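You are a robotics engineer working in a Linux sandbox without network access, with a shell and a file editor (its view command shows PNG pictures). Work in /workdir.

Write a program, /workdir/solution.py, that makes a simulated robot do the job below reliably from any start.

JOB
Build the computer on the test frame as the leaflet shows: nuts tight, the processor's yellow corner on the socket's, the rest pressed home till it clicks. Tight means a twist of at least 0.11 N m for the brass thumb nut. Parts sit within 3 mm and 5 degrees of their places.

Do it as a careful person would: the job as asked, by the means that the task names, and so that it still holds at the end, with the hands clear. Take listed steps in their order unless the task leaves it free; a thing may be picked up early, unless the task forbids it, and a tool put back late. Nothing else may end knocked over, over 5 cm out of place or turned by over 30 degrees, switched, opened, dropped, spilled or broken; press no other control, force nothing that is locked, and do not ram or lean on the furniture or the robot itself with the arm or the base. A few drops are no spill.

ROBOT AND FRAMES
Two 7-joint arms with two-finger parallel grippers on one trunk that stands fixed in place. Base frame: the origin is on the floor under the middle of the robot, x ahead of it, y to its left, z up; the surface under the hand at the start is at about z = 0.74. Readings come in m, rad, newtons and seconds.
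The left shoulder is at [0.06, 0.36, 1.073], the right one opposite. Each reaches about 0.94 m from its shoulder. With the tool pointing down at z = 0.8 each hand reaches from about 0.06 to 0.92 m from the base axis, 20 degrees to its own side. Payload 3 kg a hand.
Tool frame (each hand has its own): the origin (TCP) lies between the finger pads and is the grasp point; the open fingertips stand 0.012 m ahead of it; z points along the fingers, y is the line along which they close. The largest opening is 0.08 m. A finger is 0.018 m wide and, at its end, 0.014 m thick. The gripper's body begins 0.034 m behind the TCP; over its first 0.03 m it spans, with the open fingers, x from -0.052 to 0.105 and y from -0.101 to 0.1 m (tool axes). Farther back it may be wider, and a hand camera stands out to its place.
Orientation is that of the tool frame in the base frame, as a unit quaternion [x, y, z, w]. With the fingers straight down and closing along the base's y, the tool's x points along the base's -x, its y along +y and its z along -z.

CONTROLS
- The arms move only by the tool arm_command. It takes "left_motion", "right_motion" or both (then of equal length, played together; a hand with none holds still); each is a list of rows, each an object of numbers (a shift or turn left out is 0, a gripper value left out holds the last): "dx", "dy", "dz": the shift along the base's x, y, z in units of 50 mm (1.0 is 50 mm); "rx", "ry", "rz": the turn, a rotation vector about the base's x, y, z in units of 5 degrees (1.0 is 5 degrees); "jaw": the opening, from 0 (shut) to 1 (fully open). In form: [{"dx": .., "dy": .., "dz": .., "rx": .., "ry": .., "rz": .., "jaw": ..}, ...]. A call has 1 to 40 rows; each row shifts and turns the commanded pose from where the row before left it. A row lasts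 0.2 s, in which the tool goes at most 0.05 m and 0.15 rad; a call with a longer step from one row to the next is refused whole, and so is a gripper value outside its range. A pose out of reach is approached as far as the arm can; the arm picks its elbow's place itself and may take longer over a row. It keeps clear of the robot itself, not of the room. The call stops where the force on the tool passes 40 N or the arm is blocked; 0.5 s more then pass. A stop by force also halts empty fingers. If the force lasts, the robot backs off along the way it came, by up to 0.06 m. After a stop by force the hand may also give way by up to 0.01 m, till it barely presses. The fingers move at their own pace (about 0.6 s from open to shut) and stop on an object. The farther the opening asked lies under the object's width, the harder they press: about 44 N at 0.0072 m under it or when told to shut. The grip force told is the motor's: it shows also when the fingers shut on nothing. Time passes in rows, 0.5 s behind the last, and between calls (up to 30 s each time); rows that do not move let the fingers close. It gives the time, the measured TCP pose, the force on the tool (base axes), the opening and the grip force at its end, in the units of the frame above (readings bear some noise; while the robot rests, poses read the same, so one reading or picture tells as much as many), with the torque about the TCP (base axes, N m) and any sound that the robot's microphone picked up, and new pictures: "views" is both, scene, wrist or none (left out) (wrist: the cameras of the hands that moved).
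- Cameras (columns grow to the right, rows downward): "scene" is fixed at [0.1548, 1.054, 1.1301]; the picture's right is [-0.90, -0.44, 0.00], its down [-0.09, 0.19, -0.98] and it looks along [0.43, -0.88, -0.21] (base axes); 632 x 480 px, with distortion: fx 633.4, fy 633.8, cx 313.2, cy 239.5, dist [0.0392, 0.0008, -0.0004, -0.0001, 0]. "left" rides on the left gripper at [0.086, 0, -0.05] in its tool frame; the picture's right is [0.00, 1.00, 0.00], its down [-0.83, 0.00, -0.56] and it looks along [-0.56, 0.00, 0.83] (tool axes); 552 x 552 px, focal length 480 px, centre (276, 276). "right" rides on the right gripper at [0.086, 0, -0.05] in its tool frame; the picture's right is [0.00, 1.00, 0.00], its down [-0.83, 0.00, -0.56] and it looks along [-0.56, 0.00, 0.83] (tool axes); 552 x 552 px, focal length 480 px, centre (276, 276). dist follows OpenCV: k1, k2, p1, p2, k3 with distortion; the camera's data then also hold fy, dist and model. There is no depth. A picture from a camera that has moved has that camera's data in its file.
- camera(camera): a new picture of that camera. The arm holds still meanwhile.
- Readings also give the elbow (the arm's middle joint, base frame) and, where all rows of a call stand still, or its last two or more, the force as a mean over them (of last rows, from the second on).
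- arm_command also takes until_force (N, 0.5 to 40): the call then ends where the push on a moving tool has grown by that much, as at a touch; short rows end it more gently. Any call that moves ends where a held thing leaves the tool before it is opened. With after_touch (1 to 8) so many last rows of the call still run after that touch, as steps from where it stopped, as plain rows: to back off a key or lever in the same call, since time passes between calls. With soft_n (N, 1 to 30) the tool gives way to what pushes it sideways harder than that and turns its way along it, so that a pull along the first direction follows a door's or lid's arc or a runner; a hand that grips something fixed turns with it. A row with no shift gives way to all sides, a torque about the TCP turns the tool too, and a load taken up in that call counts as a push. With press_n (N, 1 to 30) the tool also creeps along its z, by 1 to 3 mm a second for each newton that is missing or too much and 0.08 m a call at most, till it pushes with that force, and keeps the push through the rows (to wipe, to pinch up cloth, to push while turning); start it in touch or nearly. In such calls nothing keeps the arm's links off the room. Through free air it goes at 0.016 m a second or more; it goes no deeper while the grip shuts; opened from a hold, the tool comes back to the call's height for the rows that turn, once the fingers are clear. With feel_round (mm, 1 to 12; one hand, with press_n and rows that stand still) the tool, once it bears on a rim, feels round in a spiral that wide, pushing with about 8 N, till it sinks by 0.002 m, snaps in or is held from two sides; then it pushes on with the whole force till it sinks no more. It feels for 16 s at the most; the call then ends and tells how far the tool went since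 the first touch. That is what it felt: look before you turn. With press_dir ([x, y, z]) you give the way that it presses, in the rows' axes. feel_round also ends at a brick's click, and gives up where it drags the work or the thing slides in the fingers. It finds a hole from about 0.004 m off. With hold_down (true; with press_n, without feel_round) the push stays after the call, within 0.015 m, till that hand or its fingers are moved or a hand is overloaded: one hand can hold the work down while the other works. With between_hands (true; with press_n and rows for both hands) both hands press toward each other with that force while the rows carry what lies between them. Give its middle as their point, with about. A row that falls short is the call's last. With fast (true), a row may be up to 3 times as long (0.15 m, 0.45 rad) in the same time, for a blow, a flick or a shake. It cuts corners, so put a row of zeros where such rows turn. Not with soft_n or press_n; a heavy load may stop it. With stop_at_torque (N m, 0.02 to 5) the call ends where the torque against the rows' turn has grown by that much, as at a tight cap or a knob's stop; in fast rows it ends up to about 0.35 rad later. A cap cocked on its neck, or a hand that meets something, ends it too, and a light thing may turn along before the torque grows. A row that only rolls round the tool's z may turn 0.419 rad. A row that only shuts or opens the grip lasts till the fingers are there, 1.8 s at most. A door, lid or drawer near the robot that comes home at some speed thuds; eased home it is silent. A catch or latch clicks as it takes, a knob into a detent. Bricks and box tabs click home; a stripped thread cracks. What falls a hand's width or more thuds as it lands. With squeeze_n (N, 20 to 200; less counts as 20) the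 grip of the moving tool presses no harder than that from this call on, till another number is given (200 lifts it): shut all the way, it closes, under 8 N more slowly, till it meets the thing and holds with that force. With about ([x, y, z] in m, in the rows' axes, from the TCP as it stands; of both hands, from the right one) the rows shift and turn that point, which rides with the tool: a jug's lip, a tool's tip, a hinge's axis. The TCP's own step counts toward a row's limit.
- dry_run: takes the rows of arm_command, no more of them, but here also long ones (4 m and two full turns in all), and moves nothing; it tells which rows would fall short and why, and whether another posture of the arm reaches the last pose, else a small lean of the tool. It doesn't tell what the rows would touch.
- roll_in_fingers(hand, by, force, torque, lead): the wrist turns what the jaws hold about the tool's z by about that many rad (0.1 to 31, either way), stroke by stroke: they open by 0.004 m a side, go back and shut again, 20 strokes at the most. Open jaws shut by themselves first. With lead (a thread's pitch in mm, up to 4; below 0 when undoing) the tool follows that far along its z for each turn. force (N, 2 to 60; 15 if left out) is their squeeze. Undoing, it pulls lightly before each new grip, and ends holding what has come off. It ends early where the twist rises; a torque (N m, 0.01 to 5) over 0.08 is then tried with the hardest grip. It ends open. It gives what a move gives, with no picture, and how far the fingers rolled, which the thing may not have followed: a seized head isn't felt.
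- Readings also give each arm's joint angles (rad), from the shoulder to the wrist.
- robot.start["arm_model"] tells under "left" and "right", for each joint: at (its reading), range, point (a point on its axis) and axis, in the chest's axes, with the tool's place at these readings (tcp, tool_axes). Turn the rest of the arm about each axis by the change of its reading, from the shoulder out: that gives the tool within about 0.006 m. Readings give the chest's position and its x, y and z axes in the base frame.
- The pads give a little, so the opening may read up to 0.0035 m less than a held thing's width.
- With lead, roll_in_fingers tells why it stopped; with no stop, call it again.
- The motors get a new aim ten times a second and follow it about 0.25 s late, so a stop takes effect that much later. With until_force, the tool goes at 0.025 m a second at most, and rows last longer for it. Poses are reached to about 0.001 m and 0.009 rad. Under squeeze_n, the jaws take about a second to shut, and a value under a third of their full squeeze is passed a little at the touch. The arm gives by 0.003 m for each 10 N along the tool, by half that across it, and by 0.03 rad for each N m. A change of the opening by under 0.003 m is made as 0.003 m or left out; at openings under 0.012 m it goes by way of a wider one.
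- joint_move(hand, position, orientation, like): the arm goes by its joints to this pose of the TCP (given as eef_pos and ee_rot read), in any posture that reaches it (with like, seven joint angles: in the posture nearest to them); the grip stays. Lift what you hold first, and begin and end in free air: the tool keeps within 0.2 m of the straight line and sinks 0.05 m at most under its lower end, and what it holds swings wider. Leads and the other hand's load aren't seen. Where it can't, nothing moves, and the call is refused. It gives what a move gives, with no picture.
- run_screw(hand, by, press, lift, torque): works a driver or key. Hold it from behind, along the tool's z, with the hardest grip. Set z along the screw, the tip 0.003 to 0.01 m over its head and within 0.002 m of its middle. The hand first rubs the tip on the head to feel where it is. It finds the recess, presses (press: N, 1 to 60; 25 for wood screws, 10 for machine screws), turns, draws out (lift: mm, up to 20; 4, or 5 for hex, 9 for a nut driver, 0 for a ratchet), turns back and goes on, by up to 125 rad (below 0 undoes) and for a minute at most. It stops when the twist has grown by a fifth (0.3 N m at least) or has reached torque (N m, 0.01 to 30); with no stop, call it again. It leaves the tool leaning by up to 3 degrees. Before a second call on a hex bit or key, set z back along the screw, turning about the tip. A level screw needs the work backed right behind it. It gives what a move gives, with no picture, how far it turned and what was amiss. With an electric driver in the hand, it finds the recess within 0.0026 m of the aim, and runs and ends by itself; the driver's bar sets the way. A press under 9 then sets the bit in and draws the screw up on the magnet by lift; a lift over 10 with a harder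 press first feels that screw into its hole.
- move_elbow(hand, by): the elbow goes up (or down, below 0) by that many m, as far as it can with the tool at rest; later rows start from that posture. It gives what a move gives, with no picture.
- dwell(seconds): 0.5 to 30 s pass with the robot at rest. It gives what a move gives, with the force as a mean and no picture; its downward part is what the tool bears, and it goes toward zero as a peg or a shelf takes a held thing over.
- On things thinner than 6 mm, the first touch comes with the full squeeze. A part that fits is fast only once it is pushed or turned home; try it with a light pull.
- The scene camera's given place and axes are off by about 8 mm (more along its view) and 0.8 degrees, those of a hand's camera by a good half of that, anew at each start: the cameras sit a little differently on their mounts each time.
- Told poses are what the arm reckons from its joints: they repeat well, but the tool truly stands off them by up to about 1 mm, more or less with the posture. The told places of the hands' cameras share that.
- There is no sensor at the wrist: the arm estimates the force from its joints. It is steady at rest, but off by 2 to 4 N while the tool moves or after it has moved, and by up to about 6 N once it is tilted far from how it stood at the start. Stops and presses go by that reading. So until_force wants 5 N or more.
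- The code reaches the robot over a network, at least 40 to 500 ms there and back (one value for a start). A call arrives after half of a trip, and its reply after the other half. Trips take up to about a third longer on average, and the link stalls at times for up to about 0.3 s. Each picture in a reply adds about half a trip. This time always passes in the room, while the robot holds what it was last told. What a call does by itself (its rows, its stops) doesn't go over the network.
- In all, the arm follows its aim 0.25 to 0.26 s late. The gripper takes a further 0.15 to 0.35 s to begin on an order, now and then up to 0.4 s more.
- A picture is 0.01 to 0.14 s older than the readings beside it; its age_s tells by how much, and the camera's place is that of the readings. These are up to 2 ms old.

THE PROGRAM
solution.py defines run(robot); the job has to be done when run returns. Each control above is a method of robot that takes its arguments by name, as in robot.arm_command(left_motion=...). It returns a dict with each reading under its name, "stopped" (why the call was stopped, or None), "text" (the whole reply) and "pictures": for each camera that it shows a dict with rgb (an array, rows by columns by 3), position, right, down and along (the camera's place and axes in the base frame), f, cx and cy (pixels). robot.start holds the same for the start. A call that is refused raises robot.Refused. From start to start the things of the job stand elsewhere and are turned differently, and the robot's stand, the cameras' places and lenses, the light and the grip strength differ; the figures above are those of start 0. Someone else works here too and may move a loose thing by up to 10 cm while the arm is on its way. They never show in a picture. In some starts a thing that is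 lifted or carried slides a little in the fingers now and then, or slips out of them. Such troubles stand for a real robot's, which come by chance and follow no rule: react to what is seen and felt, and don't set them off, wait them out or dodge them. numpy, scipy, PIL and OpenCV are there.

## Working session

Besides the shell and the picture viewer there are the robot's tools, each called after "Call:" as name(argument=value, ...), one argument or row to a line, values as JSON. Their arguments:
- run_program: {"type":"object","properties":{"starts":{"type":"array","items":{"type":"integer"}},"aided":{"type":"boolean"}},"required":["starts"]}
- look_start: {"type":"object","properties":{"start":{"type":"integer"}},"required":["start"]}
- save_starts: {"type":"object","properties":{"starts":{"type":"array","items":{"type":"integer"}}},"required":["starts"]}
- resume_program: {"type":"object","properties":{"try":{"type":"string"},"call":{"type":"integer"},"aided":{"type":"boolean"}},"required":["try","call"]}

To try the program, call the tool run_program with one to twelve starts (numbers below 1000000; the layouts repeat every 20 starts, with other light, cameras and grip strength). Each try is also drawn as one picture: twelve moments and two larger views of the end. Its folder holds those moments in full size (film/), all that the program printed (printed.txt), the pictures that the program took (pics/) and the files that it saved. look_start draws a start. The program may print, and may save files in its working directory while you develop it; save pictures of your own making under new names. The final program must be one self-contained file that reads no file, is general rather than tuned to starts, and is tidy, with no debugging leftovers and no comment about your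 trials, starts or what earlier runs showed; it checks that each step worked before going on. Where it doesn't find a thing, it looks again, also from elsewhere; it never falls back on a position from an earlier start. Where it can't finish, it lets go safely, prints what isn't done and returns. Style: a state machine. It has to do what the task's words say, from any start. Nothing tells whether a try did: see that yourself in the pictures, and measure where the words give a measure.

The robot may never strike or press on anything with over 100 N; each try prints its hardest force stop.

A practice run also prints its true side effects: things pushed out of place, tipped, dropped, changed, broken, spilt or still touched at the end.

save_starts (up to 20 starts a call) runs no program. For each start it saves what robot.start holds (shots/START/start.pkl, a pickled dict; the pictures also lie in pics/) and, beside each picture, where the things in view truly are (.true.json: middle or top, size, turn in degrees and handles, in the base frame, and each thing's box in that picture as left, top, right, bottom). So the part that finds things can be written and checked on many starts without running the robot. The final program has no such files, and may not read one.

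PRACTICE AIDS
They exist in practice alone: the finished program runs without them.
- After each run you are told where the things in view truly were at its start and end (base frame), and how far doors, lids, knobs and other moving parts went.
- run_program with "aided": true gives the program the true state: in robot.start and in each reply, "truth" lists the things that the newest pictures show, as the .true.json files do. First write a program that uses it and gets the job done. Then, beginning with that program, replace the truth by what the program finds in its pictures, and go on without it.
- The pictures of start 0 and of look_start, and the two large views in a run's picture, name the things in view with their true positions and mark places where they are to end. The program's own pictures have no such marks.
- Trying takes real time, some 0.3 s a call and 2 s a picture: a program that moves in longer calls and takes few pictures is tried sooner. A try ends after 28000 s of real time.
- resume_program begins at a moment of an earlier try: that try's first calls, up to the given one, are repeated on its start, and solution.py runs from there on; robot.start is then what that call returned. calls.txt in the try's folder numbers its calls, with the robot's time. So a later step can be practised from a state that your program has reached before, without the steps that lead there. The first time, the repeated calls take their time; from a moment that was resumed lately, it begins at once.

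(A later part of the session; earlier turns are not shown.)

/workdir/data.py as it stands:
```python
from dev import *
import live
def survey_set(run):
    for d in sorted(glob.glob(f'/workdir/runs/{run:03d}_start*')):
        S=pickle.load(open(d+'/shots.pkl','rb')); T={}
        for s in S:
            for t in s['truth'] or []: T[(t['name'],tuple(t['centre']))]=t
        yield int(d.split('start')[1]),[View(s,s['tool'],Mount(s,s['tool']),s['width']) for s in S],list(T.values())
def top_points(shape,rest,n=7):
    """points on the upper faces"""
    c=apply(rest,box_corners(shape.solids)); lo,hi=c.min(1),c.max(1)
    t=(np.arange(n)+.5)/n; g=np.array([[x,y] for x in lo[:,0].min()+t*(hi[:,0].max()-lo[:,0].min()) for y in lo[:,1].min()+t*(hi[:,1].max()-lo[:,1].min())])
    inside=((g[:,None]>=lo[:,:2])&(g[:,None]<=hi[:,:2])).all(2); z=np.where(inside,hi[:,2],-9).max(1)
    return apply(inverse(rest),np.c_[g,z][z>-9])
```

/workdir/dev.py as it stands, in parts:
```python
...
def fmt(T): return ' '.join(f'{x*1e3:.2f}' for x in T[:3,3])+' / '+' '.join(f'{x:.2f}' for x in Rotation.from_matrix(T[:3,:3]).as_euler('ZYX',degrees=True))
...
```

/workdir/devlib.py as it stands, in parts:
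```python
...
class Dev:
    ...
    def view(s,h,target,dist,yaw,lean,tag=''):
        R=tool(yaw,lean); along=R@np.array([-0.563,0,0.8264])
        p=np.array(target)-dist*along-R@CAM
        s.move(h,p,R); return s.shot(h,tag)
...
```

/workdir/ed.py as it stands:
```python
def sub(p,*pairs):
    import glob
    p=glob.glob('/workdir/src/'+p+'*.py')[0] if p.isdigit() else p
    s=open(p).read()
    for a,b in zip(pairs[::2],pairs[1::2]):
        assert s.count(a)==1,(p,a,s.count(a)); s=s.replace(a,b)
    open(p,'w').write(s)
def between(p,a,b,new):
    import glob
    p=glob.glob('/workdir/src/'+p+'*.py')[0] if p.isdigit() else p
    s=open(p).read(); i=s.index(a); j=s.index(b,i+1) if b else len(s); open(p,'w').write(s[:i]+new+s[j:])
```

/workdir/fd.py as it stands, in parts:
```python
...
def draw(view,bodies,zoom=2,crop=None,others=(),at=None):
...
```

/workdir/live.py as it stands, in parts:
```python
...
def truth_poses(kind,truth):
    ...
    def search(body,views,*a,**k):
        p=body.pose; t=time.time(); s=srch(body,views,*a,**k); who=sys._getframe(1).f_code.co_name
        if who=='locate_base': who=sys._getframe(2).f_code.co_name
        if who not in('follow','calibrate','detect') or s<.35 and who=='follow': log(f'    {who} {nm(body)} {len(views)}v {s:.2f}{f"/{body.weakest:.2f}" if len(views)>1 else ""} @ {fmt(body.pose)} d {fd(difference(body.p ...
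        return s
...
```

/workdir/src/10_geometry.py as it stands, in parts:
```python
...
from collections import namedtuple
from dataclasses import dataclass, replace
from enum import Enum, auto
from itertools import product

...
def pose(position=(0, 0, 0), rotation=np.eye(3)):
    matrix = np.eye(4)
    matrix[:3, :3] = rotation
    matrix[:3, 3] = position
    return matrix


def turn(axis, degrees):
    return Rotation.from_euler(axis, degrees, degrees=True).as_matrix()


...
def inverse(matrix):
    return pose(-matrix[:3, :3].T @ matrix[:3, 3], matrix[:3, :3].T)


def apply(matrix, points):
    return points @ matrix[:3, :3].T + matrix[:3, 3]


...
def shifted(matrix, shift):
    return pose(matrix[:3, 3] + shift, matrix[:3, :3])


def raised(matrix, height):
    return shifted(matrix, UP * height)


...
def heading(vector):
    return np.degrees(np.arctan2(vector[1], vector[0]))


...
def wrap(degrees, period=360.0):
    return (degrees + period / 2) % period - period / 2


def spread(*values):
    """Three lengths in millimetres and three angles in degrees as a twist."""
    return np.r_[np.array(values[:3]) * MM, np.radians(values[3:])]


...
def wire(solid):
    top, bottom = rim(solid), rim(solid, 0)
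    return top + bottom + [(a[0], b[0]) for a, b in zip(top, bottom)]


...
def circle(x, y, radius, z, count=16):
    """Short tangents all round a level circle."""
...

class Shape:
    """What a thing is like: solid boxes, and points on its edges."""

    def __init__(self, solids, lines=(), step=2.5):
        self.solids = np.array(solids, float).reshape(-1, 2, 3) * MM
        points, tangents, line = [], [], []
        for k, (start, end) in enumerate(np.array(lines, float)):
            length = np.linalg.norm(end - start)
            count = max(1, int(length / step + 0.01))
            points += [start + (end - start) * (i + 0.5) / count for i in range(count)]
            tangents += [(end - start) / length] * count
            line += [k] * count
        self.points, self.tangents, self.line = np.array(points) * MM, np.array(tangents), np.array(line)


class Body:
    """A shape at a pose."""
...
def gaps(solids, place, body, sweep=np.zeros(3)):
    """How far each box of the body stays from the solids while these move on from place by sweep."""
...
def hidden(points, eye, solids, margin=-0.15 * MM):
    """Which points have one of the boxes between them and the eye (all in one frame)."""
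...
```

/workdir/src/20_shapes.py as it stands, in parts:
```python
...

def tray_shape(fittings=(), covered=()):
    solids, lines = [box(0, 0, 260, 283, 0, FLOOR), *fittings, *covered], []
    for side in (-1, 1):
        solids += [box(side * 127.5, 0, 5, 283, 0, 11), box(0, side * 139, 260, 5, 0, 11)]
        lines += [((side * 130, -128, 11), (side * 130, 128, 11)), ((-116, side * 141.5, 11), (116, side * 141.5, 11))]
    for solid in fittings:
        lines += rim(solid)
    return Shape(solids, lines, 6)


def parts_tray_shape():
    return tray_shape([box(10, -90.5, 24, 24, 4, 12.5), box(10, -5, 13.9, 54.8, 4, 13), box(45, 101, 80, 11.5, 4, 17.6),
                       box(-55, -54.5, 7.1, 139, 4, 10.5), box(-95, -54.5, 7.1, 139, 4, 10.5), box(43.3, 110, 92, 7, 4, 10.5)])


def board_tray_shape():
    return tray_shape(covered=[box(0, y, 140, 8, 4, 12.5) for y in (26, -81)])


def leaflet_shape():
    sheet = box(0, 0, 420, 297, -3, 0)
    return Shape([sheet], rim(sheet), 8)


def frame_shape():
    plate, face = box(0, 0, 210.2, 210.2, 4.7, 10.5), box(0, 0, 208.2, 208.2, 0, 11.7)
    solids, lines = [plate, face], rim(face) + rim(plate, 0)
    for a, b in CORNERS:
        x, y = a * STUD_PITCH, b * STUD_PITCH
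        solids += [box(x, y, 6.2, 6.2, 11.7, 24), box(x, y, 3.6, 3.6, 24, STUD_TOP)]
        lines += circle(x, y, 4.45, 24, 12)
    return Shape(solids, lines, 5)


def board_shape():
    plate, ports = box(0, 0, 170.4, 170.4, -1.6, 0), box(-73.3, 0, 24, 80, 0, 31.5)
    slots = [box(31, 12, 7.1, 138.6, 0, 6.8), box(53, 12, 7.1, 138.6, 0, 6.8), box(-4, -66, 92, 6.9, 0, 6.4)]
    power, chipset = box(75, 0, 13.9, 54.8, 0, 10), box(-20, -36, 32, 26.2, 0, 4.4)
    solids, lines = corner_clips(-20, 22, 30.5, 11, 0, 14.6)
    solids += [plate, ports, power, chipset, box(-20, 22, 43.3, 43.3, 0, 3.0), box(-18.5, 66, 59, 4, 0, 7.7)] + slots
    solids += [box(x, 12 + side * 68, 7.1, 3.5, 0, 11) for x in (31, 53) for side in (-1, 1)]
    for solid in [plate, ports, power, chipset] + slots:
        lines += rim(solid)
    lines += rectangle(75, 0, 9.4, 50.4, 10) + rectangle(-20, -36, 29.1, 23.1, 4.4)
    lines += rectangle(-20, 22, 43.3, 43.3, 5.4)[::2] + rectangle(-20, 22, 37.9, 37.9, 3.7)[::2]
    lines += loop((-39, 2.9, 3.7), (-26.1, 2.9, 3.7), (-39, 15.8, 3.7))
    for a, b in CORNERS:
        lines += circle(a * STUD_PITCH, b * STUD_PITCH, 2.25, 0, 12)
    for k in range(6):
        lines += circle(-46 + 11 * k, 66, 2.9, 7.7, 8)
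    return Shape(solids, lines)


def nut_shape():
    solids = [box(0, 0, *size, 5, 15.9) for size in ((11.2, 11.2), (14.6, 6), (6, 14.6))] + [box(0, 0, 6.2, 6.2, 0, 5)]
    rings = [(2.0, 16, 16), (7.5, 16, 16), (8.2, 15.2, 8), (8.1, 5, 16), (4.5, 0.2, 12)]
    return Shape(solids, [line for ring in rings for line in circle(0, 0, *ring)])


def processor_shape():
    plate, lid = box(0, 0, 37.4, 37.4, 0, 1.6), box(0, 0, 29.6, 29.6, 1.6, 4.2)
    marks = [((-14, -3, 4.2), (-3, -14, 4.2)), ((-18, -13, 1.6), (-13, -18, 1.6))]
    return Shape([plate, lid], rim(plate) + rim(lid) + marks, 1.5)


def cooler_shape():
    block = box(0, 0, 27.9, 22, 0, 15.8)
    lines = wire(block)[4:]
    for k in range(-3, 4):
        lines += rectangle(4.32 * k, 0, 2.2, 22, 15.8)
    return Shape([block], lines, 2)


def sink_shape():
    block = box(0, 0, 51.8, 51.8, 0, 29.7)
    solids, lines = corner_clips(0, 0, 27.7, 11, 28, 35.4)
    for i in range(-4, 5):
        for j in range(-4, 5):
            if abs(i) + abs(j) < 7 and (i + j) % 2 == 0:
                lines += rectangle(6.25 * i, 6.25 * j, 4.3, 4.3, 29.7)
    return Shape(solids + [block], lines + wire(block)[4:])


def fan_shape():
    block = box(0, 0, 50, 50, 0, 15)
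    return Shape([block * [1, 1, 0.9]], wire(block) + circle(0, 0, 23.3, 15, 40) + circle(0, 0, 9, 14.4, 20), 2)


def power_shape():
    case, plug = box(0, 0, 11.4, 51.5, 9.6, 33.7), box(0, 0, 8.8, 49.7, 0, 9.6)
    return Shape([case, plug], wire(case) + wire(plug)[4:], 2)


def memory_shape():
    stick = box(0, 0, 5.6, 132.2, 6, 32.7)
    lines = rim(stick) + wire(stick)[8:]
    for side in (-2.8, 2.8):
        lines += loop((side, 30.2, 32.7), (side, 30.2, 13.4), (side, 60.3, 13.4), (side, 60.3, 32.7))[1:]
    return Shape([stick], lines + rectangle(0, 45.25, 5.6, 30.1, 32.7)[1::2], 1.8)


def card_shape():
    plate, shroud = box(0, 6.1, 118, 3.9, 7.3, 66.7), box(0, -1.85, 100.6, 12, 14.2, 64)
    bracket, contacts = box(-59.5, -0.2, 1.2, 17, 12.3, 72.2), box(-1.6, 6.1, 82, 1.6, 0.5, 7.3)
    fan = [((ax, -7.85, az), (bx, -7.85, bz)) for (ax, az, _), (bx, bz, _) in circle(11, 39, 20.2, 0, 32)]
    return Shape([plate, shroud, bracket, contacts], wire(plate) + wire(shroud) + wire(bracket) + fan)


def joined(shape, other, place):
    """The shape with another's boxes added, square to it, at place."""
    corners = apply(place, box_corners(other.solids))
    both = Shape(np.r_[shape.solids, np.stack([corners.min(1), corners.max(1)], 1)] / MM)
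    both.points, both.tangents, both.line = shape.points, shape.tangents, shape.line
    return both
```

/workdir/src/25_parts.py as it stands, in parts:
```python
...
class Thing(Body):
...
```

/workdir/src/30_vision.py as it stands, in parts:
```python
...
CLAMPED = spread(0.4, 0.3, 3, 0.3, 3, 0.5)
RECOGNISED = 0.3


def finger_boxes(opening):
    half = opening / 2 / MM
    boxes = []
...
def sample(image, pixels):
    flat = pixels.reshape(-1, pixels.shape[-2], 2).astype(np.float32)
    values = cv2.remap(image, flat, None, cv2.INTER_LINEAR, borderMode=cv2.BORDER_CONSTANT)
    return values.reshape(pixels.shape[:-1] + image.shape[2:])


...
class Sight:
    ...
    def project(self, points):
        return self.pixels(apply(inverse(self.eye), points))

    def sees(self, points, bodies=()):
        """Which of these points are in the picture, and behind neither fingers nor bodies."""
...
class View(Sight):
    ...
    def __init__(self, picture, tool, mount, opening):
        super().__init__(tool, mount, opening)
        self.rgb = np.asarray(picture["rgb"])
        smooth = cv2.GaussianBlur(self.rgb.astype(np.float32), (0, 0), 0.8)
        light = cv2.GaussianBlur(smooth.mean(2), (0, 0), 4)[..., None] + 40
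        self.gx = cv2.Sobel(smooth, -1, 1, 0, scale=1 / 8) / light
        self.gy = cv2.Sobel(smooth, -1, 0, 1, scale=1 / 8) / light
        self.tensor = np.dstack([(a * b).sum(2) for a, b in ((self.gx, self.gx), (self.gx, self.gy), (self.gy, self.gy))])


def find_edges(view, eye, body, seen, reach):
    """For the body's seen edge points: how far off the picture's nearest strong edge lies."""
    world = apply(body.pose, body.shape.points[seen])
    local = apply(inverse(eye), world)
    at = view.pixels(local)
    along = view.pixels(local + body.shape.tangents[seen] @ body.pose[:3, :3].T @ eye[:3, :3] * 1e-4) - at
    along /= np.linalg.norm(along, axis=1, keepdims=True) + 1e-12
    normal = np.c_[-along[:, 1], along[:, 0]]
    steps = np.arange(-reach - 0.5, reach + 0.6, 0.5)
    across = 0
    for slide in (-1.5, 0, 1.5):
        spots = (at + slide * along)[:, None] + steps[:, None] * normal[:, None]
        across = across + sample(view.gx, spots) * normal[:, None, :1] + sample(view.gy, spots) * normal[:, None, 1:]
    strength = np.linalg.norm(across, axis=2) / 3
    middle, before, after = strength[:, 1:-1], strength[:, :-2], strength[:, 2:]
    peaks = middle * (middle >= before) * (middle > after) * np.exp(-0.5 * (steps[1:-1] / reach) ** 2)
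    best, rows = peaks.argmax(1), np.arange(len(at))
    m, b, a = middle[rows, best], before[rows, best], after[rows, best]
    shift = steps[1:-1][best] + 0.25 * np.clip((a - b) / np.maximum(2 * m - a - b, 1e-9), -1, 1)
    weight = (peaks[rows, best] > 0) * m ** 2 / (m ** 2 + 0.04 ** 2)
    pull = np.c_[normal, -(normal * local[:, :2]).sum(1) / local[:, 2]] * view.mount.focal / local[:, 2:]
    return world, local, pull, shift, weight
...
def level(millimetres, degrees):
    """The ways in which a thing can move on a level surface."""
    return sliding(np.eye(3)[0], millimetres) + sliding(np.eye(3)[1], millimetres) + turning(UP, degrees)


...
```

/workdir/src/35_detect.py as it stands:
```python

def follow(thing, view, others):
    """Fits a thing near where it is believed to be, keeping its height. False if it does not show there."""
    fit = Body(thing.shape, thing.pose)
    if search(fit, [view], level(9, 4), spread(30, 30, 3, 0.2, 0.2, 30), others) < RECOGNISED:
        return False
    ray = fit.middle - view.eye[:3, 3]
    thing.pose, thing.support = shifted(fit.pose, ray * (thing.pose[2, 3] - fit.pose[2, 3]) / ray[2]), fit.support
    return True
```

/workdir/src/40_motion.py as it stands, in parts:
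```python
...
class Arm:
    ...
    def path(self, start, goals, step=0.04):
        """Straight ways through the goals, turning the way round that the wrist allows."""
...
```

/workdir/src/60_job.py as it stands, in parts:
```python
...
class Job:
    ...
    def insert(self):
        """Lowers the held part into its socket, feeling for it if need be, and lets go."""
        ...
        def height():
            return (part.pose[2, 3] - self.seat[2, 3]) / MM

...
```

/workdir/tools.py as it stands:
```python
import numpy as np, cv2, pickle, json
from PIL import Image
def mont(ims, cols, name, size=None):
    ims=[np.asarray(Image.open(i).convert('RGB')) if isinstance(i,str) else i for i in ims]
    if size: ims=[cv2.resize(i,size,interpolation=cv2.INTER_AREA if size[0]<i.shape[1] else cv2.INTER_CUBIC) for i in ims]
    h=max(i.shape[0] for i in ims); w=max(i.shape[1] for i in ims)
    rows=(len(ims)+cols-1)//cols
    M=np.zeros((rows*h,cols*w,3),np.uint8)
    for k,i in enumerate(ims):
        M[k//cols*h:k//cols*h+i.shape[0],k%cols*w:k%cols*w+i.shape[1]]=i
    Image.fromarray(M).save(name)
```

View /workdir/tmp/a.png

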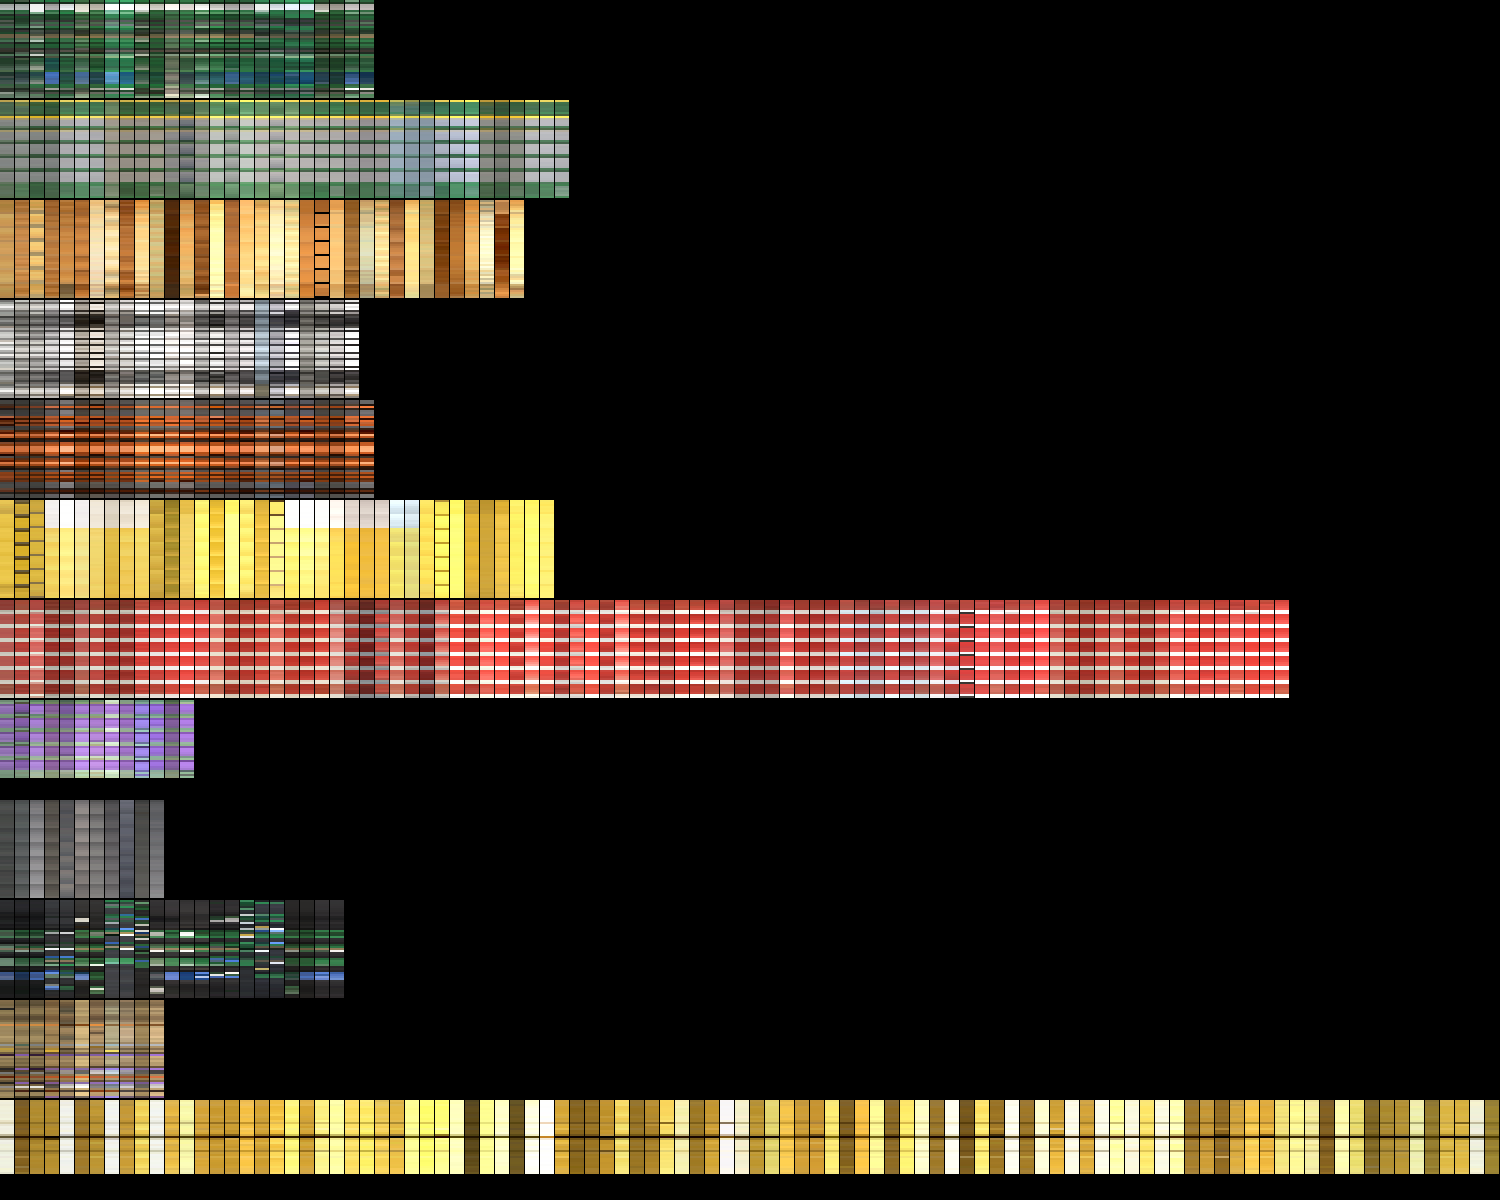

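```bash
cd /workdir && python3 - <<'E'
from ed import *
sub('10','''class Shape:
    """What a thing is like: solid boxes, and points on its edges."""

    def __init__(self, solids, lines=(), step=2.5):
        self.solids = np.array(solids, float).reshape(-1, 2, 3) * MM
''','''def dots(*patches):
    """Points spread over flat boxes."""
    return np.array([low + (high - low) * share for low, high in patches
                     for share in product(*[(0, 0.5, 1) if size else (0,) for size in high - low])])


class Colour(IntEnum):
    GREY, RED, ORANGE, YELLOW, METAL, BEIGE, GREEN, BLUE, PURPLE = range(9)


class Shape:
    """What a thing is like: solid boxes, points on its edges, and points of known colour."""

    def __init__(self, solids, lines=(), step=2.5, **paint):
        self.solids = np.array(solids, float).reshape(-1, 2, 3) * MM
        self.paint = {Colour[name.upper()]: points * MM for name, points in paint.items()}
''','import Enum, auto','import Enum, IntEnum, auto','from dataclasses import dataclass, replace\n','from copy import copy\nfrom dataclasses import dataclass, replace\n','from itertools','from functools import cached_property, lru_cache\nfrom itertools',
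'''        points, tangents, line = [], [], []
        for k, (start, end) in enumerate(np.array(lines, float)):''','''        points, tangents = [], []
        for start, end in np.array(lines, float):''','            line += [k] * count\n','','self.points, self.tangents, self.line = np.array(points) * MM, np.array(tangents), np.array(line)','self.points, self.tangents = np.array(points) * MM, np.array(tangents)')
sub('20','def tray_shape(fittings=(), covered=()):','def tray_shape(colour, fittings=(), covered=()):',
'    return Shape(solids, lines, 6)','    return Shape(solids, lines, 6, **{colour: dots(*[box(x, 0, 0, 220, 4, 4) for x in (-115, 115)], box(0, 0, 160, 250, 4, 4))})',
'''    return tray_shape([box(10, -90.5, 24, 24, 4, 12.5), box(10, -5, 13.9, 54.8, 4, 13), box(45, 101, 80, 11.5, 4, 17.6),
                       box(-55, -54.5, 7.1, 139, 4, 10.5), box(-95, -54.5, 7.1, 139, 4, 10.5), box(43.3, 110, 92, 7, 4, 10.5)])''',
'''    holders = [box(10, -90.5, 24, 24, 4, 12.5), box(10, -5, 13.9, 54.8, 4, 13), box(45, 101, 80, 11.5, 4, 17.6),
               box(-55, -54.5, 7.1, 139, 4, 10.5), box(-95, -54.5, 7.1, 139, 4, 10.5), box(43.3, 110, 92, 7, 4, 10.5)]
    return tray_shape("beige", holders)''','tray_shape(covered=[box(0, y, 140, 8, 4, 12.5) for y in (26, -81)])','tray_shape("grey", [box(0, y, 140, 8, 4, 12.5) for y in (26, -81)])',
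'def tray_shape(colour, fittings=(), covered=()):','def tray_shape(colour, fittings):','*fittings, *covered]','*fittings]',
'''    for solid in fittings:
        lines += rim(solid)
''','',
'Shape([sheet], rim(sheet), 8)','Shape([sheet], rim(sheet), 8, grey=dots(*[box(x, 0, 0, 240, 0, 0) for x in (-204, 204)], box(0, -143, 300, 0, 0, 0)))',
'return Shape(solids, lines, 5)','return Shape(solids, lines, 5, grey=dots(box(0, 0, 190, 190, 11.7, 11.7), box(0, 0, 80, 80, 11.7, 11.7)))',
'''        lines += circle(-46 + 11 * k, 66, 2.9, 7.7, 8)
    return Shape(solids, lines)''','''        lines += circle(-46 + 11 * k, 66, 2.9, 7.7, 8)
    return Shape(solids, lines, green=dots(box(0, 0, 130, 156, 0, 0), box(13, 0, 0, 90, 0, 0), box(75, 0, 0, 110, 0, 0)),
                 blue=dots(*[box(x, 12, 0, 100, 6.8, 6.8) for x in (28.7, 33.3, 50.7, 55.3)]), grey=dots(box(-73.3, 0, 14, 60, 31.5, 31.5)))''',
'for line in circle(0, 0, *ring)])','for line in circle(0, 0, *ring)],\n                 metal=dots(box(0, 0, 8, 8, 16, 16), *[box(x, 0, 0, 5, 7, 14) for x in (-7.8, 7.8)]))',
'rim(plate) + rim(lid) + marks, 1.5)','rim(plate) + rim(lid) + marks, 1.5, grey=dots(box(3, 3, 14, 14, 4.2, 4.2)),\n                 green=dots(box(16.8, 0, 0, 28, 1.6, 1.6), box(0, 16.8, 28, 0, 1.6, 1.6)), yellow=dots(box(-11.5, -11.5, 3, 3, 4.2, 4.2)))',
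'Shape([block], lines, 2)','Shape([block], lines, 2, metal=dots(box(0, 0, 17.3, 14, 15.8, 15.8)))',
'lines + wire(block)[4:])','lines + wire(block)[4:], grey=dots(box(0, 0, 37.5, 37.5, 29.7, 29.7)))',
'circle(0, 0, 9, 14.4, 20), 2)','circle(0, 0, 9, 14.4, 20), 2,\n                 orange=dots(box(0, 0, 9, 9, 14.4, 14.4)), grey=dots(box(0, 0, 43, 43, 15, 15))[[0, 2, 6, 8]])',
'wire(case) + wire(plug)[4:], 2)','wire(case) + wire(plug)[4:], 2,\n                 yellow=dots(box(0, 0, 5, 40, 33.7, 33.7), *[box(x, 0, 0, 40, 15, 29) for x in (-5.7, 5.7)]))',
'32.7)[1::2], 1.8)','32.7)[1::2], 1.8,\n                 red=dots(box(0, -20, 1, 80, 32.7, 32.7), *[box(x, -20, 0, 80, 16, 28) for x in (-2.8, 2.8)]),\n                 grey=dots(box(0, 45, 1, 20, 32.7, 32.7), *[box(x, 45, 0, 20, 18, 28) for x in (-2.8, 2.8)]))',
'wire(bracket) + fan)','wire(bracket) + fan,\n                 purple=dots(box(0, -2.5, 80, 4, 64, 64), box(-30, -7.85, 25, 0, 22, 56)), green=dots(box(0, 8.05, 90, 0, 20, 58)))',
'''    both = Shape(np.r_[shape.solids, np.stack([corners.min(1), corners.max(1)], 1)] / MM)
    both.points, both.tangents, both.line = shape.points, shape.tangents, shape.line
''','''    both = copy(shape)
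    both.solids = np.r_[shape.solids, np.stack([corners.min(1), corners.max(1)], 1)]
''')
sub('30','''        smooth = cv2.GaussianBlur(self.rgb''','''        self.smooth = smooth = cv2.GaussianBlur(self.rgb''',
'''(self.gy, self.gy))])
''','''(self.gy, self.gy))])

    @cached_property
    def colours(self):
        """For each colour, how well each pixel has it."""
        hue, saturation, value = cv2.split(cv2.cvtColor(self.smooth / 255, cv2.COLOR_RGB2HSV))
        maps = {Colour.GREY: np.clip(3 - (saturation - 0.04 / (value + 0.01)) / 0.08, 0, 1)}
        for colour, (middle, half, least) in HUES.items():
            maps[colour] = np.clip((half - np.abs(wrap(hue - middle))) / 6 + 0.5, 0, 1) * np.clip((saturation - least) / 0.1 + 0.5, 0, 1)
        maps[Colour.METAL] = np.maximum(maps[Colour.METAL], value > 0.9)
        return maps

    @cached_property
    def slants(self):
        """For each compass direction, how well each pixel shows an edge that runs so on a level surface."""
        xx, xy, yy = cv2.split(self.tensor)
        angle = np.arctan2(2 * xy, xx - yy) / 2
        pixels = (np.dstack(np.meshgrid(*map(np.arange, self.mount.size))) - self.mount.centre) / self.mount.focal
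        across = np.dstack([np.cos(angle), np.sin(angle)])
        normals = np.dstack([across, -(across * pixels).sum(2)]) @ self.eye[:2, :3].T
        compass = np.arctan2(normals[..., 1], normals[..., 0]).astype(np.float32)
        strength = np.hypot(2 * xy, xx - yy) / (xx + yy + 0.04 ** 2)
        return [strength * np.maximum(np.cos(2 * (compass - np.pi * k / SLANTS)), 0) ** 2 for k in range(SLANTS)]
''','RECOGNISED = 0.3\n','''RECOGNISED = 0.3
SLANTS = 8
HUES = {Colour.RED: (0, 17, 0.35), Colour.ORANGE: (23, 14, 0.4), Colour.YELLOW: (53, 14, 0.35), Colour.METAL: (42, 24, 0.2),
        Colour.BEIGE: (38, 14, 0.18), Colour.GREEN: (132, 42, 0.15), Colour.BLUE: (215, 25, 0.25), Colour.PURPLE: (270, 30, 0.2)}
''')
open('src/35_detect.py','w').write('''

def follow(thing, view, others):
    """Fits a thing near where it is believed to be, keeping its height. False if it does not show there."""
    fit = Body(thing.shape, thing.pose)
    if search(fit, [view], level(9, 4), spread(30, 30, 3, 0.2, 0.2, 30), others) < RECOGNISED:
        return False
    if paintwork(fit, view, others) < 0.3:
        return False
    ray = fit.middle - view.eye[:3, 3]
    thing.pose, thing.support = shifted(fit.pose, ray * (thing.pose[2, 3] - fit.pose[2, 3]) / ray[2]), fit.support
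    return True


def paintwork(body, view, others):
    """How well the worst of the body's colours shows where it should."""
    shares = []
    for colour, points in body.shape.paint.items():
        points = apply(body.pose, points)
        points = points[view.sees(points, [body, *others])]
        if len(points) > 1:
            shares.append(sample(view.colours[colour], view.project(points)).mean())
    return min(shares, default=0.0)


def scan(shape, rest, turns, view):
    """Scores each level place and yaw of a resting shape on a grid under the camera: scores, yaws, grid and cell."""
    eye, size = view.eye[:3, 3], Body(shape, rest).radius
    rays = np.c_[(np.array(CORNERS + [(0, 0)]) * view.mount.size / 2) / view.mount.focal, np.ones(5)] @ view.eye[:3, :3].T
    ground = eye + rays * np.clip((rest[2, 3] - eye[2]) / np.minimum(rays[:, 2:], -0.1), 0, 0.9)
    pixel = np.linalg.norm(ground[-1] - eye) / view.mount.focal
    cell = max(1.5 * pixel, size / 28)
    margin = int(np.linalg.norm(shape.points, axis=1).max() / cell) + 2
    corner = ground[:, :2].min(0) - margin * cell
    columns, rows = (np.ptp(ground[:, :2], axis=0) / cell).astype(int)

    @lru_cache(None)
    def spread_out(channel):
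        image = view.colours[channel - SLANTS] if channel >= SLANTS else view.slants[channel]
        width = int(cell / pixel / 2 + 0.7) * 2 + 1
        return cv2.dilate((image * 255).astype(np.uint8), np.ones((width, width), np.uint8))

    @lru_cache(None)
    def layer(channel, level):
        lens = np.array([[view.mount.focal, 0, view.mount.centre[0]], [0, view.mount.focal, view.mount.centre[1]], [0, 0, 1]])
        plane = np.c_[np.eye(3)[:, :2] * cell, np.r_[corner, level * cell] - eye]
        return cv2.warpPerspective(spread_out(channel), lens @ view.eye[:3, :3].T @ plane, (columns + 2 * margin, rows + 2 * margin),
                                   flags=cv2.INTER_NEAREST | cv2.WARP_INVERSE_MAP, borderValue=70).astype(np.uint16)

    def average(channels, points):
        total = np.zeros((rows, columns), np.uint16)
        for channel, (x, y, z) in zip(channels, np.rint(points / cell).astype(int) + [margin, margin, 0]):
            total += layer(channel, z)[y:y + rows, x:x + columns]
        return total.astype(np.float32) / (255 * max(len(points), 1))

    few = np.random.default_rng(0).permutation(len(shape.points))[:120]
    painted = np.concatenate(list(shape.paint.values()))
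    paints = np.concatenate([[SLANTS + colour] * len(points) for colour, points in shape.paint.items()])
    yaws = np.linspace(0, 360 / turns, int(2 * np.pi / turns * size / cell) + 1, endpoint=False)
    scores = []
    for yaw in yaws:
        place = pose(rotation=turn("z", yaw)) @ rest
        lookout = apply(inverse(place), eye - ground[-1] * [1, 1, 0])
        edges = few[~hidden(shape.points[few], lookout, shape.solids)][:60]
        normals = np.cross(shape.points[edges] - lookout, shape.tangents[edges]) @ place[:3, :3].T
        slants = np.rint(heading(normals.T) / 180 * SLANTS).astype(int) % SLANTS
        shown = ~hidden(painted, lookout, shape.solids)
        scores.append(0.7 * average(slants, apply(place, shape.points[edges])) + 0.3 * average(paints[shown], apply(place, painted[shown])))
    return np.array(scores), yaws, corner + margin * cell, cell


def overlap(body, other):
    return gaps(body.shape.solids, body.pose, other).min() < -2.5 * MM


def detect(kind, view, table, others):
    """The things of a kind that show in the picture and are not yet among the others, the likeliest first."""
    found = []
    for rest in kind.rests:
        rest = raised(rest, table)
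        scores, yaws, corner, cell = scan(kind.shape, rest, kind.turns if rest[2, 2] > 0.9 else 1, view)
        for _ in range(4 + 2 * len(kind.seats)):
            k, row, column = np.unravel_index(scores.argmax(), scores.shape)
            coarse = scores[k, row, column]
            if coarse < 0.45:
                break
            scores[np.arange(k - 4, k + 5) % len(yaws), max(row - 5, 0):row + 6, max(column - 5, 0):column + 6] = 0
            thing = Thing(kind, pose([*corner + [column * cell, row * cell], 0], turn("z", yaws[k])) @ rest)
            thing.coarse = coarse
            if follow(thing, view, others) and view.sees(thing.points).mean() > 0.6:
                thing.paint = paintwork(thing, view, others)
                found.append((thing.support * (1 + thing.paint), len(found), thing))
    things = []
    solid = [other for other in others if kind in FURNITURE or getattr(other, "kind", None) not in (BOARD_TRAY, PARTS_TRAY)]
    for _, _, thing in sorted(found, reverse=True):
        if not any(overlap(thing, other) for other in solid + things):
            things.append(thing)
    return things
''')
E
cat > td.py <<'E'
import sys; sys.path.insert(0,'/workdir')
from data import *
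cv2.setNumThreads(1)
def evaluate(sets,kinds):
    R={k.name:dict(hit=[],miss=[],fp=[],t=[]) for k in kinds}
    for st,views,T in sets:
        for vi,v in enumerate(views):
            for k in kinds:
                t=time.time(); F=detect(k,v,.74,[]); r=R[k.name]; r['t'].append(time.time()-t)
                G=live.truth_poses(k,T); used=set()
                for f in F:
                    ok=[i for i,Ts in enumerate(G) for p in Ts if np.linalg.norm(Body(k.shape,p).middle-f.middle)<.014 and (k is NUT or np.degrees(np.arccos(np.clip(p[:3,2]@f.pose[:3,2],-1,1)))<10 and (f.pose[2,2]<.9 or abs(wrap(heading(p[:3,0])-heading(f.pose[:3,0]),360/k.turns))<4))]
                    used|=set(ok)
                    if ok or G: r['hit' if ok else 'fp'].append((round(float(f.support),2),round(float(f.paint),2),round(float(f.coarse),2),st,vi))
                for i,Ts in enumerate(G):
                    if i not in used and v.sees(Body(k.shape,Ts[0]).points).mean()>.85: r['miss'].append((st,vi))
    for n,r in R.items():
        h=np.array(r['hit']).reshape(-1,5)
        print(f"{n}: hit {len(h)}",*([np.percentile(h[:,j],[0,10,50]).round(2) for j in range(3)] if len(h) else []),f"t {np.mean(r['t']):.2f} miss {len(r['miss'])}",r['miss'][:8],f"fp {len(r['fp'])}",sorted(r['fp'],reverse=True)[:5])
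if __name__=='__main__':
    ks=[k for k in PARTS+FURNITURE if any(a in k.name for a in sys.argv[2:])]
    evaluate(survey_set(int(sys.argv[1])),ks)
E
(python3 td.py 26 frame tray leaflet board nut processor > tmp/o1 2>&1 &) ; python3 td.py 26 cooler sink fan power memory card; sleep 20; cat tmp/o1
```

```text
chipset cooler: hit 39 [0.55 0.65 0.76] [0.55 1.   1.  ] [0.79 0.8  0.88] t 0.37 miss 2 [(20, 3), (25, 1)] fp 38 [(0.75, 1.0, 0.91, 20, 3), (0.6, 0.32, 0.84, 22, 5), (0.53, 0.67, 0.87, 24, 5), (0.52, 0.66, 0.87, 27, 5), (0.52, 0.63, 0.84, 22, 5)]
heat sink: hit 24 [0.41 0.47 0.58] [1. 1. 1.] [0.8  0.87 0.92] t 0.34 miss 1 [(28, 5)] fp 0 []
fan: hit 25 [0.44 0.51 0.67] [0.66 1.   1.  ] [0.66 0.67 0.93] t 0.31 miss 0 [] fp 16 [(0.43, 0.54, 0.7, 31, 1), (0.37, 0.54, 0.69, 25, 3), (0.36, 0.5, 0.64, 27, 5), (0.36, 0.38, 0.59, 31, 2), (0.35, 0.73, 0.69, 26, 3)]
power module: hit 40 [0.38 0.46 0.59] [0.32 0.68 0.98] [0.64 0.72 0.81] t 1.06 miss 0 [] fp 25 [(0.55, 0.38, 0.74, 20, 9), (0.49, 0.31, 0.77, 20, 2), (0.45, 0.33, 0.77, 31, 3), (0.44, 0.37, 0.73, 20, 9), (0.43, 0.54, 0.68, 24, 5)]
memory module: hit 88 [0.44 0.49 0.64] [0.5  0.68 0.92] [0.64 0.69 0.84] t 0.95 miss 0 [] fp 0 []
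graphics card: hit 14 [0.35 0.42 0.46] [0.5  0.62 0.66] [0.67 0.68 0.75] t 0.89 miss 0 [] fp 2 [(0.47, 0.78, 0.61, 32, 1), (0.31, 0.67, 0.57, 28, 4)]
mainboard: hit 36 [0.3  0.46 0.58] [0.57 0.78 0.98] [0.66 0.8  0.96] t 0.78 miss 0 [] fp 0 []
thumb nut: hit 167 [0.31 0.39 0.49] [0.69 0.9  1.  ] [0.51 0.89 0.95] t 0.22 miss 7 [(20, 0), (20, 0), (20, 0), (20, 0), (20, 1), (21, 4), (25, 4)] fp 145 [(0.67, 1.0, 0.95, 20, 0), (0.67, 1.0, 0.94, 20, 0), (0.63, 1.0, 0.94, 20, 0), (0.61, 1.0, 0.93, 20, 0), (0.55, 0.5, 0.76, 20, 2)]
processor: hit 39 [0.53 0.57 0.66] [0.68 0.97 1.  ] [0.61 0.87 0.94] t 0.50 miss 0 [] fp 1 [(0.47, 0.73, 0.69, 32, 4)]
test frame: hit 14 [0.31 0.43 0.5 ] [1. 1. 1.] [0.74 0.83 0.87] t 0.25 miss 0 [] fp 51 [(0.55, 0.57, 0.65, 22, 4), (0.52, 0.54, 0.63, 26, 4), (0.5, 0.71, 0.62, 31, 4), (0.47, 0.74, 0.63, 31, 2), (0.46, 0.61, 0.67, 31, 0)]
mainboard tray: hit 22 [0.51 0.55 0.64] [0.67 0.76 0.87] [0.73 0.85 0.92] t 0.23 miss 5 [(20, 0), (20, 4), (21, 0), (23, 2), (25, 2)] fp 60 [(0.89, 0.8, 0.73, 26, 1), (0.81, 0.3, 0.78, 22, 3), (0.8, 0.33, 0.62, 27, 5), (0.71, 0.88, 0.93, 20, 4), (0.69, 0.93, 0.95, 20, 0)]
component tray: hit 2 [0.52 0.55 0.64] [0.73 0.74 0.76] [0.87 0.88 0.9 ] t 0.29 miss 12 [(20, 2), (20, 9), (21, 3), (22, 3), (23, 3), (24, 3), (25, 3), (26, 3)] fp 31 [(0.81, 0.68, 0.93, 22, 3), (0.8, 0.67, 0.72, 27, 5), (0.76, 0.8, 0.93, 24, 3), (0.72, 0.74, 0.91, 23, 3), (0.71, 0.74, 0.94, 21, 3)]
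leaflet: hit 0 t 0.44 miss 0 [] fp 15 [(0.83, 1.0, 0.65, 21, 2), (0.62, 1.0, 0.64, 27, 3), (0.43, 1.0, 0.65, 26, 2), (0.43, 0.68, 0.61, 22, 1), (0.37, 0.6, 0.6, 22, 3)]
```

```bash
cd /workdir && python3 - <<'E'
from ed import *
sub('20','def tray_shape(colour, fittings):','def tray_shape(colour, fittings, lines=()):','solids, lines = [box(0, 0, 260, 283, 0, FLOOR), *fittings], []','solids, lines = [box(0, 0, 260, 283, 0, FLOOR), *fittings], list(lines)',
'tray_shape("beige", holders)','tray_shape("beige", holders, [line for solid in holders for line in rim(solid)])')
sub('td.py','<.014','<.022',"                    if ok or G:","                    if not ok and G: FP.append((float(f.support*f.paint),k.name,v,f))\n                    if ok or G:","def evaluate","FP=[]\ndef evaluate",
"    evaluate(survey_set(int(sys.argv[1])),ks)","""    evaluate(survey_set(int(sys.argv[1])),ks)
    from fd import draw,mont
    ims=[]
    for k in ks:
        for s,n,v,f in sorted([x for x in FP if x[1]==k.name],key=lambda x:-x[0])[:5]:
            r=int(np.clip(np.ptp(v.project(f.points),axis=0).max()*2*1.6,200,1104))//2*2
            im=cv2.resize(draw(v,[f],crop=r),(300,300),interpolation=cv2.INTER_AREA); cv2.putText(im,f'{n[:9]} {f.support:.2f} {f.paint:.2f}',(2,14),0,.5,(255,255,255)); ims.append(im)
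    if ims: mont(ims,5,f'tmp/fp_{sys.argv[2]}.png')""")
E
(python3 td.py 26 frame tray nut processor > tmp/o1 2>&1 &) ; python3 td.py 26 cooler fan power card; sleep 5; cat tmp/o1
```

```text
chipset cooler: hit 40 [0.55 0.66 0.76] [0.55 1.   1.  ] [0.79 0.8  0.88] t 0.39 miss 1 [(25, 1)] fp 37 [(0.6, 0.32, 0.84, 22, 5), (0.53, 0.67, 0.87, 24, 5), (0.52, 0.66, 0.87, 27, 5), (0.52, 0.63, 0.84, 22, 5), (0.51, 0.66, 0.88, 27, 5)]
fan: hit 25 [0.44 0.51 0.67] [0.66 1.   1.  ] [0.66 0.67 0.93] t 0.34 miss 0 [] fp 16 [(0.43, 0.54, 0.7, 31, 1), (0.37, 0.54, 0.69, 25, 3), (0.36, 0.5, 0.64, 27, 5), (0.36, 0.38, 0.59, 31, 2), (0.35, 0.73, 0.69, 26, 3)]
power module: hit 40 [0.38 0.46 0.59] [0.32 0.68 0.98] [0.64 0.72 0.81] t 1.15 miss 0 [] fp 25 [(0.55, 0.38, 0.74, 20, 9), (0.49, 0.31, 0.77, 20, 2), (0.45, 0.33, 0.77, 31, 3), (0.44, 0.37, 0.73, 20, 9), (0.43, 0.54, 0.68, 24, 5)]
graphics card: hit 14 [0.35 0.42 0.46] [0.5  0.62 0.66] [0.67 0.68 0.75] t 1.27 miss 0 [] fp 2 [(0.47, 0.78, 0.61, 32, 1), (0.31, 0.67, 0.57, 28, 4)]
```

View /workdir/tmp/fp_cooler.png

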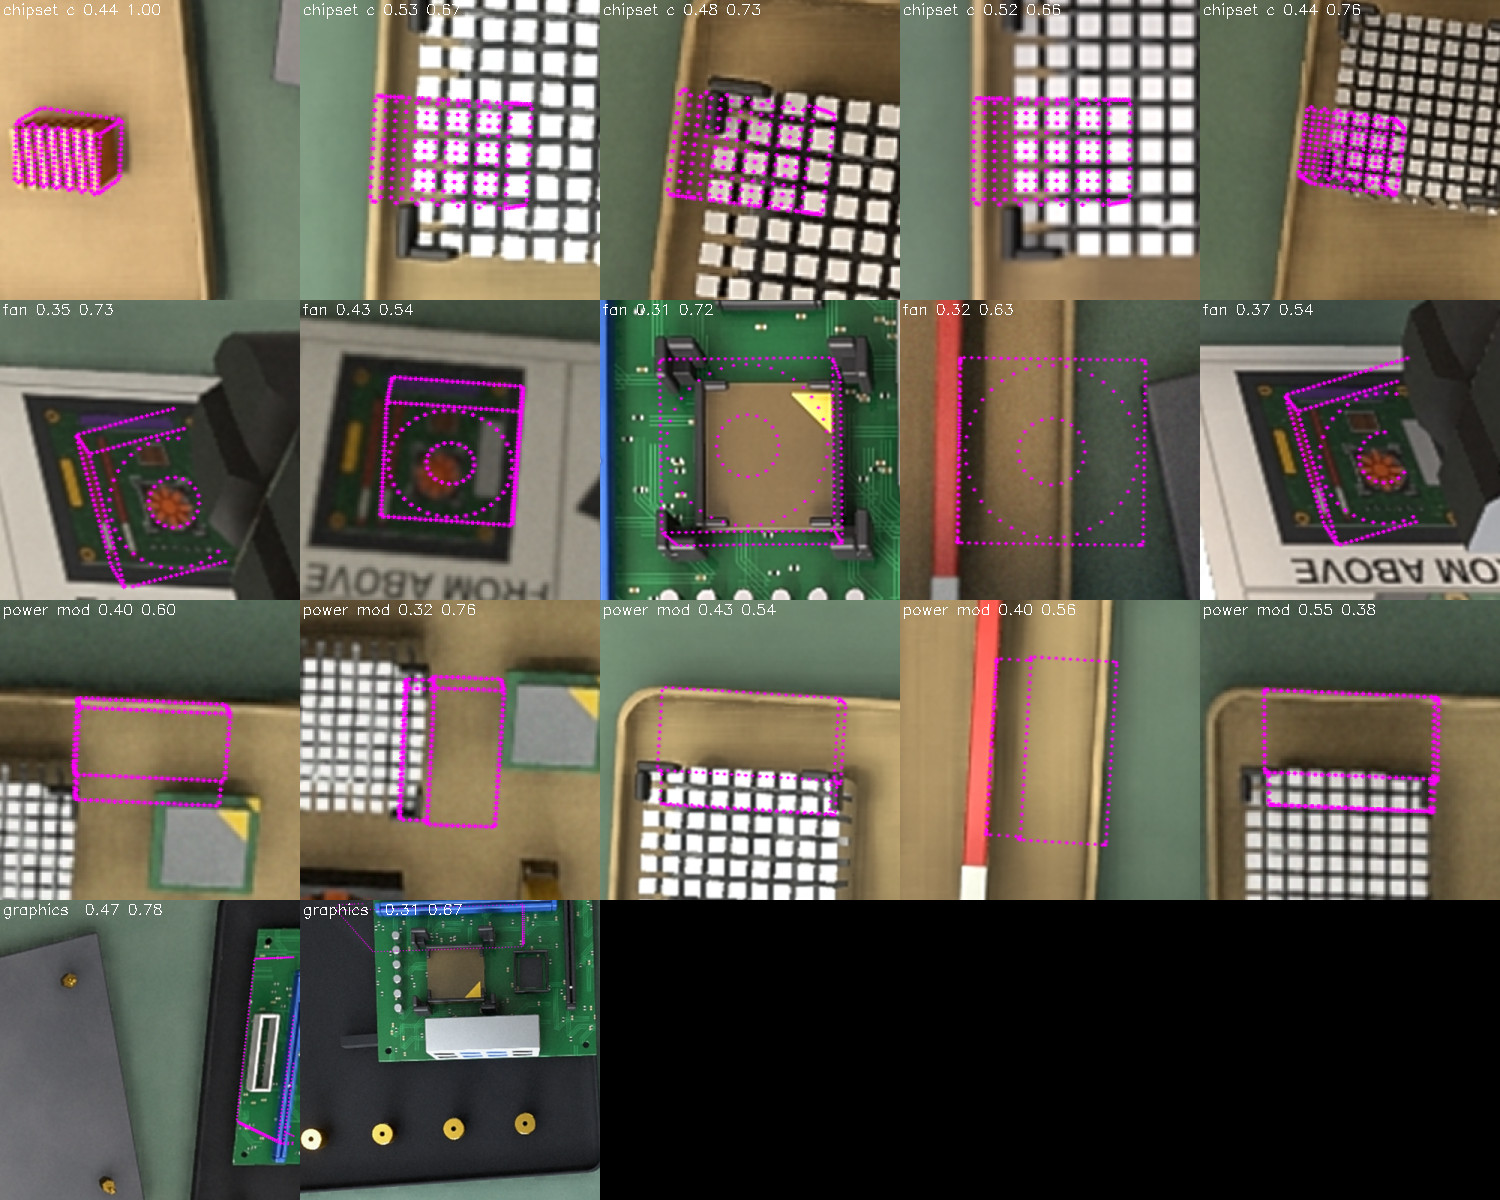

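View /workdir/tmp/fp_frame.png

```text
The path /workdir/tmp/fp_frame.png does not exist. Please provide a valid path.
```

```bash
cd /workdir && cat tmp/o1; cat > tmp/a.py <<'E'
import sys; sys.path.insert(0,'/workdir')
from data import *
from tools import *
ims=[]
for st,views,T in survey_set(26):
    if st in (24,29):
        p=live.truth_poses(LEAFLET,T)[0][0]; v=views[1]; b=Thing(LEAFLET,p); print(fmt(p))
        g=np.stack(np.meshgrid(np.arange(-230,230,.5),np.arange(160,-160,-.5)),-1)
        im=sample(v.rgb,v.project(apply(b.pose,np.dstack([g,0*g[...,0]])*MM)))
        for k in range(-200,201,50):
            u=int((k+230)*2); cv2.line(im,(u,625),(u,640),(255,0,0)); u=int((160-k)*2); cv2.line(im,(0,u),(12,u),(255,0,0))
        ims.append(im)
mont(ims,2,'tmp/a.png')
E
python3 tmp/a.py
```

```text
653.53 -112.94 872.55 / -94.00 0.00 63.20
702.46 -16.52 872.55 / -89.00 0.00 63.20
```

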